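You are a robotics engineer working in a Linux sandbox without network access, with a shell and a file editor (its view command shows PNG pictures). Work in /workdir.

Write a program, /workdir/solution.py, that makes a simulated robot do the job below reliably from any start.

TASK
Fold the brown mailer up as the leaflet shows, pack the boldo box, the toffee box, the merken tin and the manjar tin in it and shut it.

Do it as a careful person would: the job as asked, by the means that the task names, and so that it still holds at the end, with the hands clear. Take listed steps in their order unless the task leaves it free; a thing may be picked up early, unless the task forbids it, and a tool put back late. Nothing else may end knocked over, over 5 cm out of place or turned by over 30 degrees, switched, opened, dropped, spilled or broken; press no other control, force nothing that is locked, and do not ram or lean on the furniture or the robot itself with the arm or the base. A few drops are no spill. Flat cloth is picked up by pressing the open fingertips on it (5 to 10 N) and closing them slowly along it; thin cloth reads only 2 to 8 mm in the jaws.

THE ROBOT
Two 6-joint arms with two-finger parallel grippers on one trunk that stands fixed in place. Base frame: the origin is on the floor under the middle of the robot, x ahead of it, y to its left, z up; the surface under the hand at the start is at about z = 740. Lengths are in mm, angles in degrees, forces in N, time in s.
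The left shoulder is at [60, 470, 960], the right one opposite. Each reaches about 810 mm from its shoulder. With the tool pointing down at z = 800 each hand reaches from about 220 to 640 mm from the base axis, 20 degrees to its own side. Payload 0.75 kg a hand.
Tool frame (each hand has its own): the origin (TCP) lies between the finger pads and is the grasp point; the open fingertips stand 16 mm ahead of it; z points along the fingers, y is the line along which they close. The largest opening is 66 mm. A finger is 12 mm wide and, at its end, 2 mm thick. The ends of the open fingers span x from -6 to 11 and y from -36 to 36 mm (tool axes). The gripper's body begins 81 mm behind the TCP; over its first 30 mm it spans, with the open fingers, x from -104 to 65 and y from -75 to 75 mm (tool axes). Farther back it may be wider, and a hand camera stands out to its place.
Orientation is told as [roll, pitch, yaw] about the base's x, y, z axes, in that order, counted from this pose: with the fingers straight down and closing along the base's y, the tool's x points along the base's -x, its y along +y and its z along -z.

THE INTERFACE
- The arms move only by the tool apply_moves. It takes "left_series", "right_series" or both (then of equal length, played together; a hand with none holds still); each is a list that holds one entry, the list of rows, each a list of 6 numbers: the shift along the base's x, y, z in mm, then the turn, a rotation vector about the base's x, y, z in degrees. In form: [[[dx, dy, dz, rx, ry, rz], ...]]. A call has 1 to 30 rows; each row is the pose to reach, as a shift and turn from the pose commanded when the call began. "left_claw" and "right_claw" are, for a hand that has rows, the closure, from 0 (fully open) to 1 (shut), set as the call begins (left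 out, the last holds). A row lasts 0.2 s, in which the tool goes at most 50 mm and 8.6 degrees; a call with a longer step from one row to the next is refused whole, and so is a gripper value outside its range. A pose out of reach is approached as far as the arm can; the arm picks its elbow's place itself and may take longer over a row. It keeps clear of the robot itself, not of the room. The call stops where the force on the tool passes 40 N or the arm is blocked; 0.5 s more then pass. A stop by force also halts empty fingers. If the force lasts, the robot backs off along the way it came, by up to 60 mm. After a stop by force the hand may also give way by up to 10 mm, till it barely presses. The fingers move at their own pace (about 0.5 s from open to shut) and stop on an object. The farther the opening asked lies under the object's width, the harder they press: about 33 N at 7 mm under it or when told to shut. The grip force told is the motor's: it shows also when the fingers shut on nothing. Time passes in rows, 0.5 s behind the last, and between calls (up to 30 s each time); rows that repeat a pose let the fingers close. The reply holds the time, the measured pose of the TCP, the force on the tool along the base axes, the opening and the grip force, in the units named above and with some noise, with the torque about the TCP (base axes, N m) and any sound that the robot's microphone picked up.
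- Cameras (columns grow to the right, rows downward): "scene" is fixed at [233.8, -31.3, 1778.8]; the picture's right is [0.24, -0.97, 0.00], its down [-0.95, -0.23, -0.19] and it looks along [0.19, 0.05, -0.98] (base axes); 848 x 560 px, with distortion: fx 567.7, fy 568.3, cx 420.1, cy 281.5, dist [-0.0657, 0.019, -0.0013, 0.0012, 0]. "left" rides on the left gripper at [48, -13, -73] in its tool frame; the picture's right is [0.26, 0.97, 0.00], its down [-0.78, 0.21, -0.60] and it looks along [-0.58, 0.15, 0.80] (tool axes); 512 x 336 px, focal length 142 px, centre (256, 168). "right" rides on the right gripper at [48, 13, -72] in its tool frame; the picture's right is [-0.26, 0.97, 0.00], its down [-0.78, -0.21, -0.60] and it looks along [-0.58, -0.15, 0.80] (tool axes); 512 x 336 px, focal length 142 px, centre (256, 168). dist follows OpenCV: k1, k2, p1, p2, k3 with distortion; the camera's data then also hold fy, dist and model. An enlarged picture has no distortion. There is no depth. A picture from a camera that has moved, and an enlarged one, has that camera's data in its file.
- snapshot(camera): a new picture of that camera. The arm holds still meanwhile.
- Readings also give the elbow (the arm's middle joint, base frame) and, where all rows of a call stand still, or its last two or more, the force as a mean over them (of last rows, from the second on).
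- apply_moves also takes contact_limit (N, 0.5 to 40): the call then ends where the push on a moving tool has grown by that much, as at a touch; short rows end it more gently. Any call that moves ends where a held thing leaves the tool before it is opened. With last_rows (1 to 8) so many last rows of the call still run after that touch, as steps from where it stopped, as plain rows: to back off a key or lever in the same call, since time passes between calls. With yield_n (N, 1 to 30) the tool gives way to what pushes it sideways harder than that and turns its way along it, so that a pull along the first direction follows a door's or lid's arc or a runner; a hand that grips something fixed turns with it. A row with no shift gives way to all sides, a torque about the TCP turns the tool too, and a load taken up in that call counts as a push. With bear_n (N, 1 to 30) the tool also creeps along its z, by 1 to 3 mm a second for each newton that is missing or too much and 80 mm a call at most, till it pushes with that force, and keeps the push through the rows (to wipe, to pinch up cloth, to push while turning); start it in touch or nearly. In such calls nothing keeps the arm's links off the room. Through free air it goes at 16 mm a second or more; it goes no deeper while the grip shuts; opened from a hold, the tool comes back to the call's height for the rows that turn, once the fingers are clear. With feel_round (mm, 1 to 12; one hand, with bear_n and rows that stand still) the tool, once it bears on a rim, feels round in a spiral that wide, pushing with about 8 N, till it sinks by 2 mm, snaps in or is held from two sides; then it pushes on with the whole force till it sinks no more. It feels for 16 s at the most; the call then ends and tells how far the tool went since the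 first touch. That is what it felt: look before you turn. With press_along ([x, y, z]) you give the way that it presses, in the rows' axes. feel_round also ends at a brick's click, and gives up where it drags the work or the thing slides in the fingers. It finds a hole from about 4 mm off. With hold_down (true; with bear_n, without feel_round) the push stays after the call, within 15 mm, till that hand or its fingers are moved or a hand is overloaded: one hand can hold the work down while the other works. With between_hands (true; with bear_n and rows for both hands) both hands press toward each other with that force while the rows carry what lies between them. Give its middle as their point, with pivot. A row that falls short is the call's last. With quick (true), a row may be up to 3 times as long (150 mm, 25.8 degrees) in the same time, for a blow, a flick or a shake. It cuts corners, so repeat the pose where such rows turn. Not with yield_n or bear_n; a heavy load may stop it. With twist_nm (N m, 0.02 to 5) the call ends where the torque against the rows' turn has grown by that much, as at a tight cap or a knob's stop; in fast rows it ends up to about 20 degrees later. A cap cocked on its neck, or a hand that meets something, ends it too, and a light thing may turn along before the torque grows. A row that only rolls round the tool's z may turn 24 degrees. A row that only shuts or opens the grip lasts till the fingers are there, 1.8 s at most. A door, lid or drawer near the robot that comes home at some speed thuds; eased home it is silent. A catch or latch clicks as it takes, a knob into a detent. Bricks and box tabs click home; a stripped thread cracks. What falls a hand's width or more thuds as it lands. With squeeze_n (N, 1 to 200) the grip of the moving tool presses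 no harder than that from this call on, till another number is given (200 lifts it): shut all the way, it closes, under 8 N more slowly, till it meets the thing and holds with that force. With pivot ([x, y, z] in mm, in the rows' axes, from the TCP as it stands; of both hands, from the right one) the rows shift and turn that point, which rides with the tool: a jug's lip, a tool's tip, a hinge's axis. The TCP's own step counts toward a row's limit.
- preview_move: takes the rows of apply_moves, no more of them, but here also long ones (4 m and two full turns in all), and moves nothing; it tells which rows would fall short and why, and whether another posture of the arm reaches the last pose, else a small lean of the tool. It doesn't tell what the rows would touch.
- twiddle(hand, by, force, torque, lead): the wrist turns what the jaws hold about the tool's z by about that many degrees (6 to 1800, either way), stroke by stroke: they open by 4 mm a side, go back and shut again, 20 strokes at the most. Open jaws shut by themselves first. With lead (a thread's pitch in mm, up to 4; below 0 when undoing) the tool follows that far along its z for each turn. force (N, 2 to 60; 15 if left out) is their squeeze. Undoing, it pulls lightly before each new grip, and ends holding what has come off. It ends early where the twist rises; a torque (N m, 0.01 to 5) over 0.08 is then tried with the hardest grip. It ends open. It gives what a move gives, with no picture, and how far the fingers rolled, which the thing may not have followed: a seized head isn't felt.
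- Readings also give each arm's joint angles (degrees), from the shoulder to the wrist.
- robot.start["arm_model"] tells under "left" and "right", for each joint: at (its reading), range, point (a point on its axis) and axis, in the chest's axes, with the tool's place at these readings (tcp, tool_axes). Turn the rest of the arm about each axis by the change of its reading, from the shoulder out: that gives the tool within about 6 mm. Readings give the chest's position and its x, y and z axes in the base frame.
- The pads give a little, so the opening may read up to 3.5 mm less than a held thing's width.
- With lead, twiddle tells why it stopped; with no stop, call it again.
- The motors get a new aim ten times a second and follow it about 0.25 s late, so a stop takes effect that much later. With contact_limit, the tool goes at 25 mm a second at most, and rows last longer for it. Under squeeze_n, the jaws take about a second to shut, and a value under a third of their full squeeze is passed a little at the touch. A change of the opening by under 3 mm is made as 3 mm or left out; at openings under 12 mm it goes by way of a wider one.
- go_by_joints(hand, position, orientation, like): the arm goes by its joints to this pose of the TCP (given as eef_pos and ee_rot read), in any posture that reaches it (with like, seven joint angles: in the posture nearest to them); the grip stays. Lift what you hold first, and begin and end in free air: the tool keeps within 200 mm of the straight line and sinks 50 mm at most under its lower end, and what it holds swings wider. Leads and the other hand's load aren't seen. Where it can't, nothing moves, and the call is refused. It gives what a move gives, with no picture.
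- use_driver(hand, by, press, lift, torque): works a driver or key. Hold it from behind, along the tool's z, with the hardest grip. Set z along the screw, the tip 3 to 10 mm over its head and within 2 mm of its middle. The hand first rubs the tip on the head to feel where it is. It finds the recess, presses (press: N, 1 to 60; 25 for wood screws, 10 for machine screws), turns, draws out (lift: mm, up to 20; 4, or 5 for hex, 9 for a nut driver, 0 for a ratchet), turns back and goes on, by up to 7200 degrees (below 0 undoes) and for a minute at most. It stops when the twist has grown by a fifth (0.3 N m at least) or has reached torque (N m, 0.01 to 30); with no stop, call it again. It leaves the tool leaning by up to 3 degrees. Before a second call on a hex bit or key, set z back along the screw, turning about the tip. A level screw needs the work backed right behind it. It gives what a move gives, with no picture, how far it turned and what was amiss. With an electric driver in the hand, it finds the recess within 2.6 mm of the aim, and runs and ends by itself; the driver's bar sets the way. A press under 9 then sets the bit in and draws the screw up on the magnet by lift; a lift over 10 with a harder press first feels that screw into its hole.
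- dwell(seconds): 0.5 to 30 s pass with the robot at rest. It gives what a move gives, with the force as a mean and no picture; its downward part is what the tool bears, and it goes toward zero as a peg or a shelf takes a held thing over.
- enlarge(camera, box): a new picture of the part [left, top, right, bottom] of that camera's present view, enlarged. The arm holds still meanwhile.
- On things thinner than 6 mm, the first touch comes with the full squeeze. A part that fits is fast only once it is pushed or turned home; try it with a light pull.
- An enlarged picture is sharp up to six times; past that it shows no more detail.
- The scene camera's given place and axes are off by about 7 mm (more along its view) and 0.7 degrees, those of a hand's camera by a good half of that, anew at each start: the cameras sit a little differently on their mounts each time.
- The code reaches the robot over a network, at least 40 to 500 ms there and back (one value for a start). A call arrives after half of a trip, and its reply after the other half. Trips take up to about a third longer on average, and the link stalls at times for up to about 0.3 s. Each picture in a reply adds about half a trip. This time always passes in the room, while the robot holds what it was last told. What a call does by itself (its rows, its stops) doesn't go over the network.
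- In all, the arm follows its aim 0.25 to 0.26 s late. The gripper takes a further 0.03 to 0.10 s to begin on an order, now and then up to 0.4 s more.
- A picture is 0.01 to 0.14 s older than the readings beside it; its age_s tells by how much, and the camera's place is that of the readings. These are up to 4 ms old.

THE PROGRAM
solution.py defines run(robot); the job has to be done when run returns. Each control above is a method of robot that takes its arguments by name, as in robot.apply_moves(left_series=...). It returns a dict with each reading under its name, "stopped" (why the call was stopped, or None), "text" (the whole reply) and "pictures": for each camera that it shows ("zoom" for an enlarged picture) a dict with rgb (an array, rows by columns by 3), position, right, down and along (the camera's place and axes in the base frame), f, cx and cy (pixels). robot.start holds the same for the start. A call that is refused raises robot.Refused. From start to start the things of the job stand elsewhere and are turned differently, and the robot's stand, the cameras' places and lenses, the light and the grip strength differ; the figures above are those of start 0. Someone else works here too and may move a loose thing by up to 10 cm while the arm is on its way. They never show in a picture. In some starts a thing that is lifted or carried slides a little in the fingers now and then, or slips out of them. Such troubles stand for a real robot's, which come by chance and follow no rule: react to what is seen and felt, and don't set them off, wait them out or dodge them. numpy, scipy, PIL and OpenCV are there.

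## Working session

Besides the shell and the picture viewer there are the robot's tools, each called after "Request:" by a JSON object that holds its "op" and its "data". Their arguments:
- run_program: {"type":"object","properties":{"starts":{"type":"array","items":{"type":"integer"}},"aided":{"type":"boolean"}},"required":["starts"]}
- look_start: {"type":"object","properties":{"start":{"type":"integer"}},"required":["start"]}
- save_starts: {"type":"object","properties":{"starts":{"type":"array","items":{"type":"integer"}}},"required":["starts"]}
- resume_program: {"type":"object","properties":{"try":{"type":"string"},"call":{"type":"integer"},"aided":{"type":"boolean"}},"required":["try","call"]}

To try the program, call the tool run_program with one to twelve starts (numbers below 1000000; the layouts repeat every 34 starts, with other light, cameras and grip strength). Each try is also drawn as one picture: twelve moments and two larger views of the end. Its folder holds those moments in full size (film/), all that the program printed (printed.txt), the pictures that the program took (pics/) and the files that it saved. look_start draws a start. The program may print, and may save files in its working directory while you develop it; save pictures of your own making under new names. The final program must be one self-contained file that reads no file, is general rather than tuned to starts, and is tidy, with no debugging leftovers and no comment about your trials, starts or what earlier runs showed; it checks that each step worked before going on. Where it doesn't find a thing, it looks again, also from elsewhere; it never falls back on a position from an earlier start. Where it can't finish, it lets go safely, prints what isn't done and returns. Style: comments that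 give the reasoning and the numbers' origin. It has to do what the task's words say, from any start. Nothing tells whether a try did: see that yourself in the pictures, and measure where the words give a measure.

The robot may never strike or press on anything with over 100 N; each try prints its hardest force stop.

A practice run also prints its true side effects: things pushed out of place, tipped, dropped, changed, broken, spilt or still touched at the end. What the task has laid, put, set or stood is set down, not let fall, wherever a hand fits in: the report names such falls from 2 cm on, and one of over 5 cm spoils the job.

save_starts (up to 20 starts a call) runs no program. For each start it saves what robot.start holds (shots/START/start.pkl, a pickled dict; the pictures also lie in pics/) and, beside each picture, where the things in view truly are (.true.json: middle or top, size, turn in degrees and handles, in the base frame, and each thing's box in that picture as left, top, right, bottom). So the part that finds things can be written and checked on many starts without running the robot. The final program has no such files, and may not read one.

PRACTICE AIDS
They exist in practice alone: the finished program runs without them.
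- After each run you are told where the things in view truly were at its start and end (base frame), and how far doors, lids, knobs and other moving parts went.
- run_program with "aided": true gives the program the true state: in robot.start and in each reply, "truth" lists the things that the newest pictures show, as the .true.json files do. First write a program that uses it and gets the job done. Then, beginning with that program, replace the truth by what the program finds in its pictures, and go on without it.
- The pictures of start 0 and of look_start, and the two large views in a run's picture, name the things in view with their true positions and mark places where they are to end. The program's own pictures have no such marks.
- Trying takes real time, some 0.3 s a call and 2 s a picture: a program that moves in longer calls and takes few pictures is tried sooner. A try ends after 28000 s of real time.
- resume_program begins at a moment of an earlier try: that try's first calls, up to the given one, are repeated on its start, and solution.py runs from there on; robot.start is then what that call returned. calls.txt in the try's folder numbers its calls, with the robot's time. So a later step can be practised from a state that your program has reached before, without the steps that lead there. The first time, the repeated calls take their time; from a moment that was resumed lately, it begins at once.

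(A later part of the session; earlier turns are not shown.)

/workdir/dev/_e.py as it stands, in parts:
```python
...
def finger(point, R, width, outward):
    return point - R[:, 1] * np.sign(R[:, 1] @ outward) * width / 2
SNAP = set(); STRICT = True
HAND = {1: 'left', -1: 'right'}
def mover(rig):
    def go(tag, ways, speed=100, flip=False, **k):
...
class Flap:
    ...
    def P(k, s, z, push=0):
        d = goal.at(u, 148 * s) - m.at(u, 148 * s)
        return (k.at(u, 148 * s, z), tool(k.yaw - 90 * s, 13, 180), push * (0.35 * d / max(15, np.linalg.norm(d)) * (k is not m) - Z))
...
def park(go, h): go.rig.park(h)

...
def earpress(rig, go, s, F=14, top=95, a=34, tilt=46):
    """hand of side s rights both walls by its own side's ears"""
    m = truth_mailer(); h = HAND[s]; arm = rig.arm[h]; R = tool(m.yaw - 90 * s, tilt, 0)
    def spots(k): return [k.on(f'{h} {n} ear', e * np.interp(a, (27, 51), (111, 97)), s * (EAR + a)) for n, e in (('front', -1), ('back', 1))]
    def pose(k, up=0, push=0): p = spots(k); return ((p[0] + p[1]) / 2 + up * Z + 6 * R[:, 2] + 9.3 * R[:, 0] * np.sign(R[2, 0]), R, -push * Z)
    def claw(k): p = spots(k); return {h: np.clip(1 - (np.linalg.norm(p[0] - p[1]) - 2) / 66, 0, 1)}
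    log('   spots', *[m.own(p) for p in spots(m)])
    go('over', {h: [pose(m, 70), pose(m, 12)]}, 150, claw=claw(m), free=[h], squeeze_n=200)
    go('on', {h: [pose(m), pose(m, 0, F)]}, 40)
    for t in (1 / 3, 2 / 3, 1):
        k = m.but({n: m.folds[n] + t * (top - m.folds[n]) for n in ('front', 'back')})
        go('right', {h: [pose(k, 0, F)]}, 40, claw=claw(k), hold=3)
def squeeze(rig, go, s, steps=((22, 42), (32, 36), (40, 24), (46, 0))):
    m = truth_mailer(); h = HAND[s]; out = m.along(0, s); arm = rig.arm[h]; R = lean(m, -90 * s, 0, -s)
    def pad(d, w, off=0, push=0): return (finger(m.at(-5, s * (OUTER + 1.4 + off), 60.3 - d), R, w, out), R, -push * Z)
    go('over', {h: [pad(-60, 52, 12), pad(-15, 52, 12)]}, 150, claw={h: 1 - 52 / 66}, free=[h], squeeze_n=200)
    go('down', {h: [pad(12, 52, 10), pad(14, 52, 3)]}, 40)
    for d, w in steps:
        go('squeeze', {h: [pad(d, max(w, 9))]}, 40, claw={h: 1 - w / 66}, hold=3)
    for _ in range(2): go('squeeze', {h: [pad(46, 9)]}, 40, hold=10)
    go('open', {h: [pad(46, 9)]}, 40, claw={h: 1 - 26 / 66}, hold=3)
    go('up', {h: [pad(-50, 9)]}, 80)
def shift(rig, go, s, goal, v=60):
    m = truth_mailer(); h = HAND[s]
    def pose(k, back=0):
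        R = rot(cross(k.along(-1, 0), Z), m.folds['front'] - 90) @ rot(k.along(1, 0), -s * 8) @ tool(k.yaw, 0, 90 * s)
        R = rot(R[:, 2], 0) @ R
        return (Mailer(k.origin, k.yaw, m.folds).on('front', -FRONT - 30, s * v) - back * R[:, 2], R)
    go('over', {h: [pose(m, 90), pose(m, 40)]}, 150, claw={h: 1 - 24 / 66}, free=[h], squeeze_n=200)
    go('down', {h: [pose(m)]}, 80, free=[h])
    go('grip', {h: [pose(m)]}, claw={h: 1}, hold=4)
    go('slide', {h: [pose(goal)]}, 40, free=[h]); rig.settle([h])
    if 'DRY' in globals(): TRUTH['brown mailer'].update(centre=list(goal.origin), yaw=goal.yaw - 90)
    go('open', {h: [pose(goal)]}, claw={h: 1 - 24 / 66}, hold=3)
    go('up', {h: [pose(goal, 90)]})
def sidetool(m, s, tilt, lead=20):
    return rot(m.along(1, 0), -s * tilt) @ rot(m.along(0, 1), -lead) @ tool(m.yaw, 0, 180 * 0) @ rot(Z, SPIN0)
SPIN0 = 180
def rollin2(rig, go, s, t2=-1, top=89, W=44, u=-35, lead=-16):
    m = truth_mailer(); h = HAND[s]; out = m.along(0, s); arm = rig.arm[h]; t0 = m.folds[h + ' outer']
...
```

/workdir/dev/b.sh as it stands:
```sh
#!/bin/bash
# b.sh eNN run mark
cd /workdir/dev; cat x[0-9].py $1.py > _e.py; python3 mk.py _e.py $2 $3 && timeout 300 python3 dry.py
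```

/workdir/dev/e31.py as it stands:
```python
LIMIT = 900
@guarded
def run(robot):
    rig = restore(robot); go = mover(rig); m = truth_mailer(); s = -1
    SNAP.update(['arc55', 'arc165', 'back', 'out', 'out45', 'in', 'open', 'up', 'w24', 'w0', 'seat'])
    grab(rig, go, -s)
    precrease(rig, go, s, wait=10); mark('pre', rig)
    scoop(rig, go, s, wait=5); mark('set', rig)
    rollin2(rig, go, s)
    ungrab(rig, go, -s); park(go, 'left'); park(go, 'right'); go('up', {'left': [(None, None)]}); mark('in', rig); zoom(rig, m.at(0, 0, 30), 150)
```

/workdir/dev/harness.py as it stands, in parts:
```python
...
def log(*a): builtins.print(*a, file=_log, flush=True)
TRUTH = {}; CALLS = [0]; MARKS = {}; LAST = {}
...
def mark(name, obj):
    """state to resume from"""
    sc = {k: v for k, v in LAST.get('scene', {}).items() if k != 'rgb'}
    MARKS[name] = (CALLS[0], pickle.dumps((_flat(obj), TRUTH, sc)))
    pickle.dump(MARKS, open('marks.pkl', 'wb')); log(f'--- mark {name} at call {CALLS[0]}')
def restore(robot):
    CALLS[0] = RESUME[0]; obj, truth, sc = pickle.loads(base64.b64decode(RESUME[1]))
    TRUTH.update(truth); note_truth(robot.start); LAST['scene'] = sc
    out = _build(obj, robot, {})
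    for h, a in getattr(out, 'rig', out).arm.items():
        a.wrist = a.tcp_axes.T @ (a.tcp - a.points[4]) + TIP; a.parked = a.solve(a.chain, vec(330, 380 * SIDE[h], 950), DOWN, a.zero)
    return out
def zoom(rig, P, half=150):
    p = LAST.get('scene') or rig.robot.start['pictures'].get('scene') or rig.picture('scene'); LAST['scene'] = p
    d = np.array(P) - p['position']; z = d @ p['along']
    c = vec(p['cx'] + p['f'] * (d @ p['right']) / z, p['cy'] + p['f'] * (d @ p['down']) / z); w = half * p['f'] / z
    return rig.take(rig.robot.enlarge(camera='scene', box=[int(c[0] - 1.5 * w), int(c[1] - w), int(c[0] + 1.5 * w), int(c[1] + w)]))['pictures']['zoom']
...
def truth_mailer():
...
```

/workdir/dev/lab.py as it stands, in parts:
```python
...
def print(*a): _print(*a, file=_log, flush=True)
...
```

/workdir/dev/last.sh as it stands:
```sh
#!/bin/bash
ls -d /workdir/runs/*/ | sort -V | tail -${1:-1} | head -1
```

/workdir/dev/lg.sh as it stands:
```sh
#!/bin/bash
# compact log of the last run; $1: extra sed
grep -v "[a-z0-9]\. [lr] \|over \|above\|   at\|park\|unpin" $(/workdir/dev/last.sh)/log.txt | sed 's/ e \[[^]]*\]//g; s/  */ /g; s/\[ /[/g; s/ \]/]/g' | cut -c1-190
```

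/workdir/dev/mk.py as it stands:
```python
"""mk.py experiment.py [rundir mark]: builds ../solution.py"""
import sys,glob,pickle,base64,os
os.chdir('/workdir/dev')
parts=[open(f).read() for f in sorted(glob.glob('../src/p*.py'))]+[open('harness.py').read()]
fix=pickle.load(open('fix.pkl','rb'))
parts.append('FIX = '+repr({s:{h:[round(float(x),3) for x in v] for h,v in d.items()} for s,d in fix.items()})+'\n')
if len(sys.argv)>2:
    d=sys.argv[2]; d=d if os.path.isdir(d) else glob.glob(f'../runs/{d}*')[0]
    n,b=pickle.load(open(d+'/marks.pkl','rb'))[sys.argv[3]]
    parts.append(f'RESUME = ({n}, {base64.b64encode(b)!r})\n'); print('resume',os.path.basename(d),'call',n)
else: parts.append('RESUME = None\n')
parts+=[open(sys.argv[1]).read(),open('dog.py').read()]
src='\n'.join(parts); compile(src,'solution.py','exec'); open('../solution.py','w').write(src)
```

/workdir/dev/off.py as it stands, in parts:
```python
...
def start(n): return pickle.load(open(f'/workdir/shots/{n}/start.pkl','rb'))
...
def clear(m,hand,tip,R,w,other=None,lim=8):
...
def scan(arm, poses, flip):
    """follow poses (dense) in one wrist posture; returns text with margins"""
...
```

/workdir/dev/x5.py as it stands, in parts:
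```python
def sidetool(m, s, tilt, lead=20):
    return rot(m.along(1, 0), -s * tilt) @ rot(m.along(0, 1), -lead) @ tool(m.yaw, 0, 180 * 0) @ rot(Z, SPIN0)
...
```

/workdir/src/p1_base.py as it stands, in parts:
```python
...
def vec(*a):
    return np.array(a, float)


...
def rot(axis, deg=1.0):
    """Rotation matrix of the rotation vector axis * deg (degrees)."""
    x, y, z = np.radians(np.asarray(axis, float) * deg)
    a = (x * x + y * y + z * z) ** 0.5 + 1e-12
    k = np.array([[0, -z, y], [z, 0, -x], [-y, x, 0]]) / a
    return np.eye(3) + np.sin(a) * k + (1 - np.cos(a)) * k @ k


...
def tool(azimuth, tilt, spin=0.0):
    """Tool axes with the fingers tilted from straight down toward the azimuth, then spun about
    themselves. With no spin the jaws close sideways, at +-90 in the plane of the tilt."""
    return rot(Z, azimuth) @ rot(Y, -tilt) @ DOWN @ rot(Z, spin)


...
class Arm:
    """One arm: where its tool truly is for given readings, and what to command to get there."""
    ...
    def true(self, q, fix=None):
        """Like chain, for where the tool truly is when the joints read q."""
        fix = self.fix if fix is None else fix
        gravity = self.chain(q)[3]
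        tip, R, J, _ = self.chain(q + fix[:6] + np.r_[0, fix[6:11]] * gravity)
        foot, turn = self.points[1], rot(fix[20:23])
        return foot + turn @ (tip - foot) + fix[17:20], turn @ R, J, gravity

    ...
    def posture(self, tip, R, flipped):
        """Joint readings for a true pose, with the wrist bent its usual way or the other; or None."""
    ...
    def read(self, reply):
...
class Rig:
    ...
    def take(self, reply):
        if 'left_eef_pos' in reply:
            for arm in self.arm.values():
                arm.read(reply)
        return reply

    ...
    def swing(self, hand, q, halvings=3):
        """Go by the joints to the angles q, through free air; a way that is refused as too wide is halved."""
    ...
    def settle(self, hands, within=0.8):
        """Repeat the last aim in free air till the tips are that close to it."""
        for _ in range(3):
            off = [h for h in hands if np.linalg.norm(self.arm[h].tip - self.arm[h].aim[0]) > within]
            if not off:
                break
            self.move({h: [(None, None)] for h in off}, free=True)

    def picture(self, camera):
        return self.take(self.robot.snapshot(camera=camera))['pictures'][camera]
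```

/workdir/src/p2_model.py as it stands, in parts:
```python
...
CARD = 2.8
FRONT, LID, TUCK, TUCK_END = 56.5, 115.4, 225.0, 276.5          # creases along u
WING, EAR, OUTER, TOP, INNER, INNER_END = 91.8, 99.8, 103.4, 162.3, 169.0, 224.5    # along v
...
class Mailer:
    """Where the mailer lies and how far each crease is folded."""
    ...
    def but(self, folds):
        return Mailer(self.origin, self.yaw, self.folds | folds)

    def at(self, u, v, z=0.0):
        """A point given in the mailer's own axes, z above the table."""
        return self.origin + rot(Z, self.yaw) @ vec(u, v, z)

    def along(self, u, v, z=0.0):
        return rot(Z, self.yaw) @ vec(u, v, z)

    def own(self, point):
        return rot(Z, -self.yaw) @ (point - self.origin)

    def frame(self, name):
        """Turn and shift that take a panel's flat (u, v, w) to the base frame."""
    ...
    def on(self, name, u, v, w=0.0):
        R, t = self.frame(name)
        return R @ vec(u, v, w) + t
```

```bash
cd /workdir/dev
cat >> x5.py <<'E'
def precrease2(rig, go, s, top=150, wait=10, F=8, u=-15):
    m = truth_mailer(); h = HAND[s]; out = m.along(0, s); R = sidetool(m, s, 12, -4); H = m.at(u, s * TOP, CARD / 2); L = INNER_END - TOP
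    def ray(g): return np.cos(np.radians(g)) * out + np.sin(np.radians(g)) * Z
    def pad(p, push=np.zeros(3)): return (finger(p, R, 66, out), R, push)
    def arc(g, f, off=0): return pad(H + (L + off) * ray(g) - 1.4 * ray(g + 90), -f * ray(g))
    E = m.at(u, s * INNER_END, 0.5)
    go('above', {h: [pad(E + 3 * out + 90 * Z), pad(E + 3 * out + 40 * Z)]}, 200, True, claw={h: 0}, free=[h])
    go('pre', {h: [pad(E + 3 * out + 10 * Z)]}, free=[h])
    go('touch', {h: [pad(E + 3 * out), pad(E + 3 * out, -5 * Z)]}, 40)
    go('push', {h: [pad(E, -6 * Z - 5 * out), pad(E, -6 * Z - F * out)]}, 40)
    go('lift', {h: [arc(g, np.interp(g, (25, 65), (F, 3))) for g in np.linspace(0, 65, 14)]}, 40, hold=3)
    go('off', {h: [arc(45, 2), arc(30, 0, 3), arc(25, 0, 15)]}, 60)
    def tip(g, back=0):
        T = sidetool(m, s, np.interp(g, (70, 150), (52, 25)), 0)
        return (H + L * ray(g) - np.interp(g, (60, 150), (24, 10)) * ray(max(g, 61)) - 4 * ray(max(g, 61) + 90) + back * out, T)
    go('under', {h: [(tip(24, 45)[0] + 25 * Z, tip(24)[1]), tip(24, 20)]}, 80, claw={h: 1}, free=[h])
    g = 24
    for t in (45, 70, 110, top):
        go(f'arc{t}', {h: [tip(x) for x in np.linspace(g, t, 6)]}, 50); g = t
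    rig.take(rig.robot.dwell(seconds=wait))
    go('back', {h: [tip(x) for x in np.linspace(top, 75, 7)] + [tip(75, 25)]}, 80)
E
sed -i 's/precrease(rig/precrease2(rig/; s/^    SNAP.update(\[/    SNAP.update(["lift", "off", "arc45", "arc70", "arc110", "arc150", /' e31.py; ./b.sh e31 076 off | grep -v "': [56]}"
```

```text
resume 076_start23 call 310
--- mark in at call 391

['ungrab', 'ungrab', 'up']
329 under r {'rail/table': -2}
330 arc45 r {'rail/table': -2}
353 above r {'rail/table': 3}
354 in r {'rail/table': 1}
```

```bash
cd /workdir/dev; sed -i 's/np.interp(g, (70, 150), (52, 25))/np.interp(g, (70, 150), (44, 25))/; s/np.interp(g, (60, 150), (24, 10)) \* ray(max(g, 61)) - 4 \* ray(max(g, 61) + 90)/np.interp(g, (70, 150), (21, 10)) * ray(max(g, 69)) - 3 * ray(max(g, 69) + 90)/' x5.py; ./b.sh e31 076 off | grep -v "': [56]}"
```

```text
resume 076_start23 call 310
--- mark in at call 391

['ungrab', 'ungrab', 'up']
353 above r {'rail/table': 3}
354 in r {'rail/table': 1}
```

Request:
{"op": "resume_program", "data": {"try": "076_start23", "call": 310, "aided": true}}

```text
start 23: the program ran to its end; ended at 927 s after 82 calls; force stops 0; side effects: none; picture: runs/078_start23/film.png
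truly, at the start (base frame, mm): brown mailer middle [358.0, -11.0, 741.0], turned -96.0 degrees; boldo box middle [606.0, 305.0, 755.0], turned 84.0 degrees; brown mailer inside top [362.0, -12.0, 743.0], turned -96.0 degrees; toffee box middle [384.0, 352.0, 751.0], turned 166.0 degrees; merken tin middle [440.0, -312.0, 755.0], turned -35.0 degrees; manjar tin middle [524.0, -247.0, 755.0], turned -176.0 degrees; brown mailer left inner wall middle [379.0, 186.0, 741.0], turned to 0.0 degrees (shut 90.0, open 0.0); brown mailer right outer wall middle [343.0, -143.0, 741.0], turned to -0.0 degrees (shut 90.0, open 0.0); brown mailer left wall top middle [376.0, 154.0, 741.0], turned to 0.0 degrees (shut 90.0, open 0.0); brown mailer right wall top middle [340.0, -176.0, 741.0], turned to 0.0 degrees (shut 90.0, open 0.0); brown mailer right front ear middle [260.0, -126.0, 741.0], turned to -0.0 degrees (shut 90.0, open 0.0); brown mailer left outer wall middle [372.0, 121.0, 741.0], turned to -0.0 degrees (shut 90.0, open 0.0); brown mailer right inner wall middle [336.0, -208.0, 741.0], turned to 0.0 degrees (shut 90.0, open 0.0); brown mailer right back ear middle [428.0, -145.0, 741.0], turned to 0.0 degrees (shut 90.0, open 0.0); brown mailer left front ear middle [287.0, 122.0, 741.0], turned to -0.0 degrees (shut 90.0, open 0.0); brown mailer left back ear middle [455.0, 104.0, 741.0], turned to 0.0 degrees (shut 90.0, open 0.0)
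truly, at the end (base frame, mm): brown mailer middle [402.0, -1.0, 741.0], turned -90.0 degrees; boldo box middle [606.0, 305.0, 755.0], turned 84.0 degrees; brown mailer inside top [406.0, -1.0, 743.0], turned -90.0 degrees; toffee box middle [384.0, 352.0, 751.0], turned 166.0 degrees; merken tin middle [440.0, -312.0, 755.0], turned -35.0 degrees; manjar tin middle [461.0, -245.0, 755.0], turned 153.0 degrees; brown mailer right lid wing middle [461.0, -115.0, 856.0], turned to 0.0 degrees (shut 90.0, open 0.0); brown mailer right wall top middle [402.0, -101.0, 801.0], turned to 80.5 degrees (shut 90.0, open 0.0); brown mailer right front ear middle [370.0, -101.0, 770.0], turned to 89.5 degrees (shut 90.0, open 0.0); brown mailer right outer wall middle [402.0, -104.0, 771.0], turned to 89.6 degrees (shut 90.0, open 0.0); brown mailer right inner wall middle [402.0, -97.0, 773.0], turned to 98.7 degrees (shut 90.0, open 0.0); brown mailer left lid wing middle [461.0, 112.0, 856.0], turned to -0.2 degrees (shut 90.0, open 0.0); brown mailer right back ear middle [434.0, -101.0, 770.0], turned to 89.5 degrees (shut 90.0, open 0.0); brown mailer left wall top middle [403.0, 99.0, 801.0], turned to 83.8 degrees (shut 90.0, open 0.0); brown mailer left front ear middle [371.0, 99.0, 770.0], turned to 89.5 degrees (shut 90.0, open 0.0); brown mailer left outer wall middle [403.0, 103.0, 771.0], turned to 89.5 degrees (shut 90.0, open 0.0)
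truly, parts that move: brown mailer left inner wall turns from 90 (shut) to 0 (open) degrees: 0 at the start, 0 to 99.2 on the way, 95.5 at the end; brown mailer right outer wall turns from 90 (shut) to 0 (open) degrees: -0 at the start, -0 to 90.4 on the way, 89.6 at the end; brown mailer left wall top turns from 90 (shut) to 0 (open) degrees: 0 at the start, 0 to 83.8 on the way, 83.8 at the end; brown mailer right wall top turns from 90 (shut) to 0 (open) degrees: 0 at the start, 0 to 136.8 on the way, 80.5 at the end; brown mailer right front ear turns from 90 (shut) to 0 (open) degrees: -0 at the start, -0 to 94.4 on the way, 89.5 at the end; brown mailer left outer wall turns from 90 (shut) to 0 (open) degrees: -0 at the start, -0 to 90.3 on the way, 89.5 at the end; brown mailer right inner wall turns from 90 (shut) to 0 (open) degrees: 0 at the start, -0.1 to 107.6 on the way, 98.7 at the end; brown mailer right back ear turns from 90 (shut) to 0 (open) degrees: 0 at the start, 0 to 94.4 on the way, 89.5 at the end
```

```bash
cd /workdir; dev/lg.sh | sed 's/Lfear.*Lin=[0-9]*//; s/(o [^)]*)//' | cut -c1-150; ls $(dev/last.sh)/pics | tail -2
```

```text
[315] down l [-17.9 99.7 34.] F [1 0 4] w30 | [395. -2.] -1.0 0 f=87 b=87  Rfear=88 Rbear=83
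[319] grab l [-22.8 98.3 35.9] F [-9 10 2] w9 | [398. -1.] -2.0 1 f=87 b=87  Rfear=88 Rbear=83
[320] grab l [-21.2 99.2 35.6] F [3 -6 10] w9 | [398. -1.] -1.0 0 f=87 b=87  Rfear=88 Rbear=83
[325] pre r [-16.7 -196.7 16.1] F [-1 -2 4] w66  | [398. 0.] -1.0 0 f=88 b=88  Rfear=88 Rbear=83
[326] touch r [-14.8 -195.7 8.5] F [2 1 11] w66  | [398. 0.] -1.0 0 f=88 b=88  Rfear=88 Rbear=83
[327] push r [-14.5 -193.1 8.9] F [-2 -7 1] w66  | [399. 1.] -1.0 0 f=88 b=88  Rfear=88 Rbear=83
[329] lift r [-13. -165.7 62.5] F [-9 -10 3] w66  | [399. 2.] -1.0 0 f=88 b=87  Rfear=88 Rbear=83 Rtop=41 Rin=16
[331] off r [-15.2 -202.7 40.1] F [11 8 -7] w66  | [399. 2.] -1.0 0 f=88 b=88  Rfear=88 Rbear=83 Rtop=17 Rin=3
[332] under r [-14.5 -237.4 7.4] F [-6 -3 6] w0  | [399. 2.] -1.0 0 f=88 b=88  Rfear=88 Rbear=83 Rtop=17 Rin=3
[334] arc45 r [-14.6 -209.9 22.9] F [-2 -4 -6] w0  | [400. 2.] -1.0 0 f=88 b=88  Rfear=88 Rbear=83 Rtop=29 Rin=9
[336] arc70 r [-14.6 -184.7 39.4] F [-1 -4 -7] w0  | [400. 2.] -1.0 0 f=88 b=88  Rfear=88 Rbear=83 Rout=9 Rtop=41 Rin=12
[338] arc110 r [-16.3 -158. 45.3] F [-8 -8 4] w0  | [400. 2.] 0.0 0 f=88 b=87  Rfear=88 Rbear=83 Rout=14 Rtop=73 Rin=14
[340] arc150 r [-14.2 -127.3 28.2] F [-9 -8 4] w0  | [400. 2.] -1.0 0 f=88 b=88  Rfear=88 Rbear=87 Rout=4 Rtop=136 Rin=11
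[343] back r [-18.6 -204.4 38.6] F [6 5 -9] w0  | [400. 2.] -1.0 0 f=88 b=88  Rfear=88 Rbear=83 Rtop=81 Rin=4
--- mark pre at call 343
[346] pre r [-14. -188.2 24.] F [-6 -3 5] w44  | [400. 2.] -1.0 0 f=88 b=88  Rfear=88 Rbear=83 Rtop=81 Rin=4
[347] push r [-7.7 -160.8 20.8] F [-10 -16 16] w44  | [400. 2.] -1.0 0 f=88 b=88  Rfear=88 Rbear=83 Rout=2 Rtop=109 Rin=6
[349] out45 r [-12.4 -137.5 53.1] F [-1 -5 -7] w45  | [401. 3.] 0.0 0 f=88 b=88  Rfear=88 Rbear=83 Rout=34 Rtop=92 Rin=5
[351] out r [-12.9 -93.2 73.5] F [-7 -8 9] w44  | [402. 4.] 1.0 0 f=88 b=87  Rfear=89 Rbear=89 Rout=84 Rtop=82 Rin=4
[354] out r [-15.4 -140.3 45.6] F [2 1 4] w44  | [401. 3.] 0.0 0 f=88 b=87  Rfear=88 Rbear=83 Rout=33 Rtop=97 Rin=5
--- mark set at call 354
[358] in r [-32.5 -132.4 40.] F [-11 -11 12] w45  | [403. 4.] 0.0 0 f=88 b=88  Rfear=94 Rbear=94 Rout=49 Rtop=109 Rin=4
 out push [0. 3. 0.]
[362] out r [-37.3 -87.3 56.6] F [-10 -9 4] w45  | [403. 4.] 0.0 0 f=88 b=88  Rfear=90 Rbear=90 Rout=90 Rtop=83 Rin=5
 untilt push [0. -0.6 0.]
[367] untilt r [-37.9 -85.5 42.6] F [-4 -2 4] w45  | [403. 4.] 0.0 0 f=88 b=88  Rfear=90 Rbear=90 Rout=90 Rtop=100 Rin=17
[368] w40 r [-35.6 -85.5 29.7] F [-11 -10 3] w40  | [403. 4.] 0.0 0 f=88 b=88  Rfear=90 Rbear=90 Rout=90 Rtop=100 Rin=36
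 deep push [0. 0. -2.1]
[372] deep r [-37.2 -91.7 13.2] F [2 2 4] w35  | [403. 5.] 0.0 0 f=88 b=88  Rfear=90 Rbear=90 Rout=90 Rtop=100 Rin=56
--- mark deep at call 372
[374] w24 r [-37.9 -91.5 13.3] F [4 6 -7] w27  | [403. 4.] 0.0 0 f=88 b=88  Rfear=89 Rbear=89 Rout=89 Rtop=98 Rin=63
[376] w0 r [-37. -100.9 15.6] F [2 4 -5] w8  | [403. 4.] 0.0 0 f=88 b=88  Rfear=90 Rbear=90 Rout=90 Rtop=73 Rin=108
[378] w0 r [-36.9 -100.8 16.1] F [2 3 -4] w8  | [403. 4.] 0.0 0 f=88 b=88  Rfear=90 Rbear=90 Rout=90 Rtop=73 Rin=108
--- mark shut at call 378
 ![379] heard: click, click
[380] seat r [-37. -101.1 14.9] F [-4 -5 16] w9  | [403. 4.] 0.0 0 f=89 b=89  Rfear=90 Rbear=90 Rout=90 Rtop=80 Rin=100
[382] open r [-36.3 -100.6 15.1] F [1 1 -7] w24  | [403. 4.] 0.0 0 f=89 b=89  Rfear=90 Rbear=90 Rout=90 Rtop=80 Rin=99
[384] up r [-57.1 -120.3 112.8] F [11 10 -2] w24  | [403. 4.] 0.0 0 f=89 b=89  Rfear=90 Rbear=90 Rout=90 Rtop=80 Rin=99
[385] ungrab l [-21.8 99.5 37.7] F [-1 2 -6] w9 | [403. -1.] 0.0 0 f=89 b=89  Rfear=90 Rbear=90 Rout=90 Rtop=80 Rin=99
[386] ungrab l [-17.9 98.2 37.7] F [-8 8 1] w30 | [402. -1.] 0.0 0 f=89 b=89  Rfear=90 Rbear=90 Rout=90 Rtop=80 Rin=99
[387] ungrab l [-14.2 97.4 139.] F [0 -1 -8] w30 | [402. -1.] 0.0 0 f=89 b=89  Rfear=90 Rbear=90 Rout=90 Rtop=80 Rin=99
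[391] up l [-69.6 377.9 207.3] F [9 -4 2] w30 | [402. -1.] 0.0 0 f=89 b=89  Rfear=90 Rbear=90 Rout=90 Rtop=80 Rin=99
--- mark in at call 391
448_zoom.json
448_zoom.png
```

```bash
cd /workdir/dev
cat > _t.py <<'E'
import json,numpy as np
exec(open('off.py').read())
for n in range(34):
    T=json.load(open(f'../shots/{n}/pics/000_scene.true.json')); T=T if isinstance(T,list) else T.get('things',T)
    D={t['name']:t for t in T}; m=D['brown mailer']; M=Mailer([*m['centre'][:2],740],m['yaw']+90); row=f"{n:2d} M {m['centre'][0]:.0f},{m['centre'][1]:4.0f},{m['yaw']+90:3.0f}"
    for k in ('boldo box','toffee box','merken tin','manjar tin'):
        if k not in D: row+=' |      hidden       '; continue
        c=np.array(D[k]['centre']); s=1 if 'box' in k else -1
        row+=f" | {c[0]:.0f},{c[1]:4.0f} r{np.hypot(c[0]-60,c[1]-470*s):.0f}"+(f" a{(D[k]['yaw']-np.degrees(np.arctan2(c[1]-470,c[0]-60))+90)%180-90:3.0f}" if s>0 else '')
    print(row)
print(D['boldo box'])
a=Arm('left',start(0))
for t in (0,10,20,30,40):
    print(t,[r for r in range(100,900,10) if a.posture(vec(60+r*.9,470-r*.436,755),tool(-26,t,0),False) is not None][::1][0::1][0],[r for r in range(500,900,10) if a.posture(vec(60+r*.9,470-r*.436,755),tool(-26,t,0),False) is not None][-1])
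E
timeout 280 python3 _t.py
```

```text
 0 M 347,  40,-36 | 343, 378 r298 a-12 | 577, 122 r623 a 38 | 473,-253 r467 | 618,-209 r616
 1 M 333, -65,  9 | 368, 284 r360 a -1 | 501, 174 r531 a-79 | 282,-374 r242 | 609,-241 r595
 2 M 288, 151,-17 | 510, 290 r485 a  8 | 547, 485 r487 a 77 | 442,-199 r468 | 521, -90 r597
 3 M 301,  95,-19 | 537, 434 r478 a-72 | 406, 459 r346 a-12 | 555,-187 r570 | 338,-149 r425
 4 M 304,-147,-28 | 534,  96 r604 a 39 | 410, 175 r458 a 70 | 347,-405 r294 | 540,-354 r494
 5 M 282, 135,-18 | 504, 330 r466 a-43 | 590, 232 r581 a-77 | 277,-277 r290 | 467,-241 r467
 6 M 270,  22, 13 | 429, 362 r384 a 14 | 470, 234 r473 a-16 | 499,-197 r517 | 456,-286 r437
 7 M 309, -96,  3 | 482, 172 r517 a-60 | 318, 315 r301 a-87 | 538,-390 r485 | 548,-212 r552
 8 M 260, 106,-19 | 420, 282 r406 a-46 | 504, 256 r493 a-51 | 377,-177 r432 | 544,-110 r603
 9 M 271,  31, 10 | 298, 351 r266 a-28 | 465, 261 r456 a 15 | 411,-192 r448 | 486,-163 r525
10 M 362, -86, 30 | 335, 170 r407 a 49 | 419, 192 r454 a-45 | 310,-313 r295 | 546,-286 r520
11 M 384,  99, 23 | 527, 422 r469 a 43 | 656, 379 r603 a 45 | 498,-167 r533 | 478,-317 r445
12 M 243, -43,-23 | 482, 114 r552 a-22 | 432, 291 r413 a-77 | 563,-426 r505 | 476,-268 r462
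13 M 327,  55,-13 | 488, 275 r470 a 73 | 586, 220 r582 a 33 | 309,-247 r334 | 425,-197 r456
14 M 333,  17,-14 | 327, 416 r272 a 53 | 390, 308 r368 a-51 | 424,-280 r411 | 530,-280 r507
15 M 344,  85,-15 | 422, 418 r366 a-32 | 595, 272 r570 a 24 | 436,-213 r455 | 558,-184 r574
16 M 326,  84,-18 | 416, 470 r356 a 89 | 502, 244 r496 a -6 | 403,-215 r427 | 573,-221 r570
17 M 323, 120,-22 | 545, 337 r503 a -4 | 393, 392 r342 a 21 | 335,-331 r308 | 310,-199 r369
18 M 291,  43,-13 | 465, 224 r474 a 20 | 329, 349 r295 a-17 | 583,-188 r594 | 405,-208 r433
19 M 359, -94, 30 | 315, 292 r311 a 45 | 426, 164 r477 a 50 | 311,-391 r263 | 578,-286 r550
20 M 313,   2,  0 | 413, 261 r410 a 37 | 558, 157 r588 a-89 | 308,-301 r300 | 527,-396 r473
21 M 313,  46, 26 | 422, 344 r383 a-59 | 598, 285 r569 a-89 | 279,-195 r352 | 440,-180 r478
22 M 362,  36, 18 | 689, 359 r639 a -4 | 518, 340 r476 a 48 | 613,-116 r657 | 405,-237 r416
23 M 358, -11, -6 | 606, 305 r570 a-79 | 384, 352 r345 a  6 | 440,-312 r412 | 524,-247 r515
24 M 285,  55, -5 | 410, 296 r391 a  9 | 626, 300 r591 a-84 | 410,-136 r484 | 459,-279 r442
25 M 284, -40, -6 | 346, 418 r291 a-69 | 502, 173 r533 a-63 | 400,-322 r371 | 491,-224 r496
26 M 357,-134,-26 | 329, 123 r439 a 37 | 536, 183 r556 a 74 | 711,-334 r665 | 495,-454 r435
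27 M 233,  42,  2 | 526, 301 r496 a 50 | 397, 347 r359 a 21 | 406,-156 r467 | 557,-126 r604
28 M 332,  84, 11 | 467, 410 r411 a-46 | 468, 322 r434 a 12 | 422,-382 r373 | 646,-150 r668
29 M 333,   8,-28 | 367, 314 r344 a 77 | 540, 295 r511 a -9 | 611,-229 r601 | 433,-289 r415
30 M 276, -87,-17 | 488, 300 r461 a 32 | 520, 184 r542 a 36 | 427,-469 r367 | 360,-358 r320
31 M 244, -64, -1 | 412, 409 r357 a-72 | 428, 292 r409 a-62 | 404,-356 r362 | 507,-235 r505
32 M 283,  16,  4 | 555, 277 r531 a-38 | 338, 295 r328 a-80 | 544,-257 r529 | 434,-216 r452
33 M 335,  77, 11 | 306, 412 r253 a 59 | 574, 447 r515 a-71 | 528,-107 r592 | 512,-264 r497
{'name': 'boldo box', 'centre': [306.0, 412.0, 755.0], 'size': [70.0, 42.0, 30.0], 'yaw': 46.0, 'tilt': 0, 'foot_top_z': [740.0, 770.0], 'box': [248, 239, 272, 274]}
0 100 590
10 130 620
20 300 660
30 440 690
40 570 710
```

```bash
cd /workdir; cat > dev/_u.py <<'E'
import pickle,cv2,numpy as np
tiles=[]
for n in range(34):
    p=pickle.load(open(f'shots/{n}/start.pkl','rb'))['pictures']['scene']
    xs=np.arange(900,0,-5.); ys=np.arange(750,-750,-5.); Yg,Xg=np.meshgrid(ys,xs); P=np.stack([Xg,Yg,Xg*0+740],-1)-p['position']
    z=P@np.array(p['along']); a=P@np.array(p['right'])/z; b=P@np.array(p['down'])/z; r=a*a+b*b; k=1+p['dist'][0]*r+p['dist'][1]*r*r
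    im=cv2.remap(p['rgb'],(p['cx']+p['f']*a*k).astype('f4'),(p['cy']+p['f']*b*k).astype('f4'),1)
    for y in (-400,400): cv2.line(im,(int((750-y)/5),0),(int((750-y)/5),180),(255,0,0),1)
    cv2.line(im,(0,110),(300,110),(255,0,0),1); cv2.putText(im,str(n),(2,14),0,.5,(255,255,0),1); tiles.append(im)
tiles+=[tiles[0]*0]*2
cv2.imwrite('tmp/v.png',np.vstack([np.hstack(tiles[i:i+6]) for i in range(0,36,6)])[...,::-1])
E
python3 dev/_u.py
```

```text
(no output)
```

View /workdir/tmp/v.png

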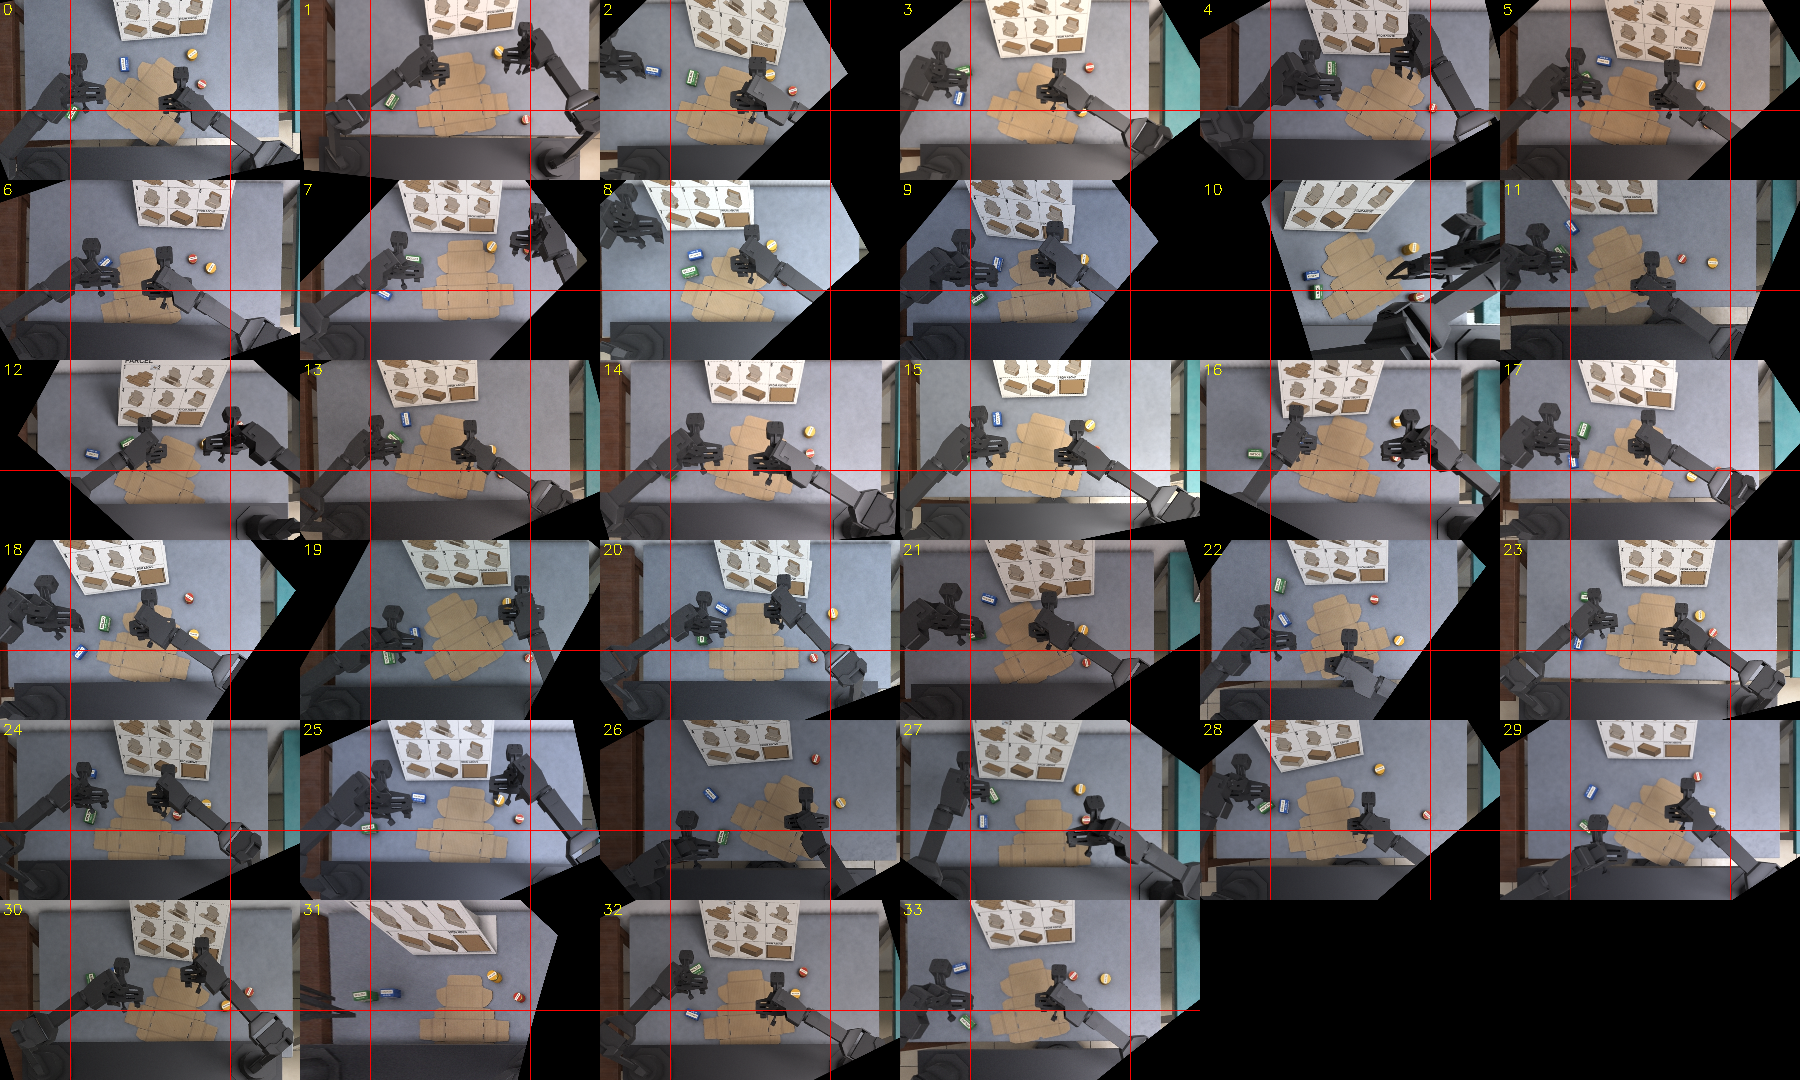

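```bash
cd /workdir/dev; cat > x6.py <<'E'
GOODS = {'boldo box': (1, 42, 30, 5, 49, 12), 'toffee box': (1, 40, 22, 5, 0, 12), 'manjar tin': (-1, 50, 30, 25, -47, 25), 'merken tin': (-1, 42, 30, -25, -48, 0)}
def pack(rig, go, name):
    s, w, H, u, v, lead = GOODS[name]; h = HAND[s]; arm = rig.arm[h]; m = truth_mailer(); t = TRUTH[name]
    R1 = sidetool(m, s, 0, lead); z = H - 15
    yaws = [t['yaw'] - m.yaw + k for k in (-360, -180, 0, 180, 360)] if 'box' in name else [s * -30, 0, s * 30, -s * 60]
    P0 = vec(*t['centre'][:2], 740 + z); P1 = m.at(u, v, CARD + z)
    q1 = arm.posture(P1, R1, False); opts = []
    for y in yaws:
        q = arm.posture(P0, rot(Z, y) @ R1, False)
        if q is not None and arm.posture(P0 + 90 * Z, rot(Z, y) @ R1, False) is not None: opts.append((abs(q[5] - q1[5]), y))
    R0 = rot(Z, min(opts)[1]) @ R1
    go('over', {h: [(P0 + 90 * Z, R0), (P0 + 30 * Z, R0)]}, 150, claw={h: 0}, free=[h], squeeze_n=200); rig.settle([h])
    go('down', {h: [(P0, R0)]}, 80, free=[h]); rig.settle([h])
    go('grip', {h: [(P0, R0)]}, claw={h: 1}, hold=5)
    go('lift', {h: [(P0 + 85 * Z, R0)]}, 100)
    rig.swing(h, arm.posture(P1 + 80 * Z, R1, False))
    go('above2', {h: [(P1 + 80 * Z, R1), (P1 + 35 * Z, R1)]}, 100, free=[h]); rig.settle([h])
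    go('set', {h: [(P1, R1), (P1, R1, -3 * Z)]}, 50)
    go('open', {h: [(P1, R1)]}, claw={h: 1 - (w + 5) / 66}, hold=4)
    go('up', {h: [(P1 + 110 * Z, R1)]}, 100)
    rig.picture('scene'); log('   ', name, m.own(np.array(TRUTH[name]['centre'])), TRUTH[name]['yaw'] - m.yaw, TRUTH[name]['tilt'])
def tuckpose(m, s, th, tau=20, v=45, r=14, back=0, spin=0):
    k = m.but({'tuck': th}); Q, t = k.frame('tuck'); R = rot(m.along(0, -1), m.folds['back'] + m.folds['lid'] + th - 90) @ tool(m.yaw - 90 * s, tau, spin)
    return (k.on('tuck', TUCK + r, s * v) - back * R[:, 2], R)
def holdtuck(rig, go, s, F=8, **k):
    m = truth_mailer(); h = HAND[s]; p = lambda back=0: tuckpose(m, s, m.folds['tuck'], back=back, **k)
    go('over', {h: [p(90), p(55)]}, 150, claw={h: 1 - 36 / 66}, free=[h], squeeze_n=200)
    go('down', {h: [p()]}, 80, free=[h]); rig.settle([h])
    go('grip', {h: [p()]}, claw={h: 1}, hold=4)
    go('grip', {h: [(*p(), -F * Z)]})
    return m
def letgo(rig, go, s, w=36):
    h = HAND[s]; a = rig.arm[h]
    go('letgo', {h: [(a.aim[0], None)]}); go('letgo', {h: [(a.tip, None)]}, claw={h: 1 - w / 66}, hold=3)
    go('letgo', {h: [(a.tip - 90 * a.R[:, 2], None)]})
def wingpush(rig, go, s, top=145, wait=29, az=(25, -20), rad=37, tilt=55):
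    m = truth_mailer(); h = HAND[s]; name = f'{h} wing'; a0 = m.folds[name]
    def pose(al, off=0, back=0):
        k = m.but({name: al}); Q, t = k.frame(name); n = -Q[:, 2]
        R = tool(m.yaw - s * (90 + np.interp(al, (0, 140), az)), tilt, 90 * s)
        return (k.on(name, 178, s * (WING + rad), -CARD / 2) + n * (7 * abs(n @ R[:, 0]) + 2 * abs(n @ R[:, 1]) + off) - back * R[:, 2], R)
    go('over', {h: [pose(a0, 10, 80), pose(a0, 10, 45)]}, 200, claw={h: 1}, free=[h])
    go('near', {h: [pose(a0, 8)]}, 60, free=[h])
    al = a0
    for t in (45, 90, top):
        go(f'wing{t}', {h: [pose(x) for x in np.linspace(al, t, 5)]}, 50); al = t
    rig.take(rig.robot.dwell(seconds=wait)); go('held', {h: [pose(al)]})
    go('back', {h: [pose(x) for x in np.linspace(al, 85, 6)] + [pose(75, 4)]}, 120)
    go('out', {h: [pose(75, 4, 100)]}, 120)
def tuckroll(rig, go, s, m, top=105, wait=10, **k):
    h = HAND[s]; th = 0
    for t in (30, 70, top):
        go(f'tuck{t}', {h: [(*tuckpose(m, s, x, **k), -8 * Z) for x in np.linspace(th, t, 5)]}, 60); th = t
    rig.take(rig.robot.dwell(seconds=wait)); go('held', {h: [(None, None, -8 * Z)]})
    go('back', {h: [(*tuckpose(m, s, x, **k), -5 * Z) for x in np.linspace(top, 55, 5)]}, 60)
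    letgo(rig, go, s)
E
cat > _t.py <<'E'
exec(open('off.py').read()); exec(open('x5.py').read()); exec(open('x6.py').read())
S=start(23); a=Arm('left',S); m=Mailer((400,0,740),0,{'back':89,'front':89})
for tau in (0,15,30,45,60):
  for spin in (0,180):
    print(tau,spin,[scan(a,[tuckpose(m,1,t,tau,spin=spin) for t in range(0,111,5)],f) for f in (False,True)], clear(m.but({'tuck':105,'left wing':83,'right wing':83}),'left',*tuckpose(m,1,105,tau,spin=spin),3,lim=12))
E
timeout 280 python3 _t.py
```

```text
0 0 ['lost at 0', 'lost at 0'] fing+/tuck 0, fing-/lid 11, fing-/tuck 0
0 180 ['lost at 0', 'lost at 0'] fing+/lid 11, fing+/tuck 0, fing-/tuck 0
15 0 ['ok  margin 18(q2) |q5|>33 q3>47', 'BAD margin -53(q6) |q5|>33 q3>47'] fing+/lid 11, fing+/tuck 0, fing-/lid 9, fing-/tuck 0, fing-/left wing 9, rail/front 10
15 180 ['BAD margin -54(q6) |q5|>32 q3>49', 'BAD margin -17(q4) |q5|>32 q3>49'] fing+/lid 9, fing+/tuck 0, fing+/left wing 9, fing-/lid 11, fing-/tuck 0, rail/front 12
30 0 ['BAD margin 20(q4) |q5|>10 q3>66', 'BAD margin -67(q6) |q5|>10 q3>66'] fing+/lid 9, fing+/tuck 0, fing+/left wing 11, fing-/lid 8, fing-/tuck 0, fing-/left wing -5
30 180 ['BAD margin -68(q6) |q5|>10 q3>67', 'BAD margin -32(q4) |q5|>10 q3>67'] fing+/lid 8, fing+/tuck 0, fing+/left wing -5, fing-/lid 9, fing-/tuck 0, fing-/left wing 11
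45 0 ['BAD margin -104(q6) |q5|>12 q3>79', 'ok  margin 24(q5) |q5|>12 q3>79'] fing+/lid 8, fing+/tuck 0, fing+/left wing 10, fing-/lid 6, fing-/tuck 0, fing-/left wing -17
45 180 ['BAD margin -10(q4) |q5|>13 q3>80', 'BAD margin -103(q6) |q5|>13 q3>80'] fing+/lid 6, fing+/tuck 0, fing+/left wing -17, fing-/lid 8, fing-/tuck 0, fing-/left wing 10
60 0 ['BAD margin -80(q6) |q5|>34 q3>88', 'ok  margin 28(q2) |q5|>34 q3>88'] fing+/lid 7, fing+/tuck 0, fing+/left wing 8, fing-/lid 5, fing-/tuck 0, fing-/left wing -20
60 180 ['ok  margin 17(q4) |q5|>34 q3>88', 'BAD margin -79(q6) |q5|>34 q3>88'] fing+/lid 5, fing+/tuck 0, fing+/left wing -20, fing-/lid 7, fing-/tuck 0, fing-/left wing 8
```

```bash
cd /workdir/dev; python3 - <<'E'
s=open('x6.py').read()
s=s.replace("tau=20, v=45, r=14","tau=17, v=35, r=14")
s=s[:s.index("    go('back', {h: [(*tuckpose")]+'''    for t in (1 / 3, 2 / 3, 1):
        go('lid', {h: [(*tuckpose(m.but({'lid': x * lid}), s, top - x * lid, **k), -10 * Z) for x in np.linspace(t - 1 / 3, t, 4)]}, 50)
    rig.take(rig.robot.dwell(seconds=wait))
    go('back', {h: [(*tuckpose(m.but({'lid': x}), s, top - lid, **k), -5 * Z) for x in np.linspace(lid, 0.6 * lid, 4)]}, 50)
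    letgo(rig, go, s)
def straddle(rig, go, s, v=20, tau=12, a=25, b=24):
    m = truth_mailer(); h = HAND[s]; arm = rig.arm[h]; l0, t0 = m.folds['lid'], m.folds['tuck']
    def AB(l, t):
        k = m.but({'lid': l, 'tuck': t}); return k.on('lid', TUCK - a, s * v, -CARD / 2), k.on('tuck', TUCK + b, s * v, -CARD / 2)
    def axes(pitch): return rot(m.along(0, -1), pitch) @ tool(m.yaw - 90 * s, tau, 0)
    def both(l, t, push=0):
        A, B = AB(l, t); d = m.own(A) - m.own(B); R = axes(np.degrees(np.arctan2(d[2], d[0])))
        return ((A + B) / 2 - 1.5 * R[:, 2], R, push * R[:, 2])
    def claw(l, t, under=0): A, B = AB(l, t); return {h: np.clip(1 - (np.linalg.norm(A - B) - under) / 66, 0, 1)}
    l1, t1 = max(52, l0 + 4), t0 + 12; A, B = AB(l1, t1); w = np.linalg.norm(A - B); R1 = both(l1, t1)[1]
    def front(l, t, up=0): return (finger(AB(l, t)[1] + (1.5 + up) * Z, R1, w, m.along(-1, 0)), R1)
    go('over', {h: [front(l0, t0, 70), front(l0, t0, 12)]}, 150, claw=claw(l1, t1), free=[h], squeeze_n=200); rig.settle([h])
    go('touch', {h: [front(l0 + x * (l1 - l0), t0 + x * (t1 - t0)) for x in np.linspace(0, 1, 6)] + [both(l1, t1, 2)]}, 40)
    for t in (85, 100, 110):
        go('bend', {h: [both(l1, t, 2)]}, 30, claw=claw(l1, t, 2), hold=3)
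    mark('bent', rig)
    for l in (62, 70, 78):
        go('enter', {h: [both(l, 110 if l < 75 else 102, 2)]}, 30)
    R = both(78, 102)[1]; w = arm.width + 16
    def rear(l, push=0, up=0): return (finger(AB(l, 90)[0] + (1.5 + up) * Z, R, w, m.along(1, 0)), R, -push * Z)
    go('widen', {h: [rear(79, 2)]}, 30, claw={h: 1 - w / 66}, hold=2)
    go('press', {h: [rear(85, 4), rear(91, 10)]}, 30)
    rig.take(rig.robot.dwell(seconds=30)); go('held', {h: [rear(91, 10)]})
    go('up', {h: [rear(91), rear(91, 0, 70)]}, 60)
'''
s=s.replace("def tuckroll(rig, go, s, m, top=105, wait=10, **k)","def tuckroll(rig, go, s, m, top=105, lid=50, wait=10, **k)")
open('x6.py','w').write(s)
E
cat > e32.py <<'E'
LIMIT = 900
@guarded
def run(robot):
    rig = restore(robot); go = mover(rig); m = truth_mailer()
    SNAP.update(['wing45', 'wing90', 'held', 'out', 'tuck30', 'tuck70', 'lid', 'letgo'])
    for n in ('manjar tin', 'merken tin'): pack(rig, go, n)
    park(go, 'right')
    for n in ('boldo box', 'toffee box'): pack(rig, go, n)
    park(go, 'left'); zoom(rig, m.at(0, 0, 30), 150); rig.picture('scene'); mark('packed', rig)
    holdtuck(rig, go, -1); wingpush(rig, go, 1); letgo(rig, go, -1); park(go, 'right'); park(go, 'left'); rig.picture('scene'); mark('w1', rig)
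    m = holdtuck(rig, go, 1); wingpush(rig, go, -1); park(go, 'right'); mark('w2', rig)
    tuckroll(rig, go, 1, m); park(go, 'left'); go('up', {'left': [(None, None)]}); rig.picture('scene'); mark('tuck', rig); zoom(rig, m.at(0, 0, 60), 150)
E
WATCH=lid,tuck,wing,front,back,outer,inner,top ./b.sh e32 078 in
```

```text
resume 078_start23 call 391
EXC  ~~~~~~~~~~^^^^^^^^^^^^^^^^^^^^
  File "solution.py", line 332, in travel
    raise Failed(f'the {hand} hand cannot reach {np.round(tip)}')
sol.Failed: the right hand cannot reach [ 465.  -62. 1010.]

    raise Failed(f'the {hand} hand cannot reach {np.round(tip)}')
sol.Failed: the right hand cannot reach [ 465.  -62. 1010.]


['set', 'open', 'up']
398 above2 r {'fing+/right wing': -2, 'fing-/right wing': -6, 'fing-/lid': 4, 'cube/tuck': 2}
404 over r {'fing-/lid': -3, 'fing-/tuck': -4, 'fing-/right wing': -13, 'rail/tuck': -7}
409 above2 r {'fing-/right wing': 5, 'rail/tuck': -2, 'cube/tuck': 2}
422 above2 l {'d405/tuck': -17, 'fing+/left wing': -6, 'fing-/left wing': -21, 'rail/tuck': -25, 'motor/tuck': -13, 'fing+/lid': -25, 'fing+/tuck': -17, 'fing-/lid': 0, 'fing-/tuck': 5, 'cube/tuck': -11}
435 above2 l {'fing+/left wing': -9, 'rail/tuck': -26, 'fing+/lid': -12, 'fing+/tuck': 1, 'fing-/left wing': 6, 'motor/tuck': 6, 'cube/tuck': -10}
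441 None l {'fing+/tuck': -3}
```

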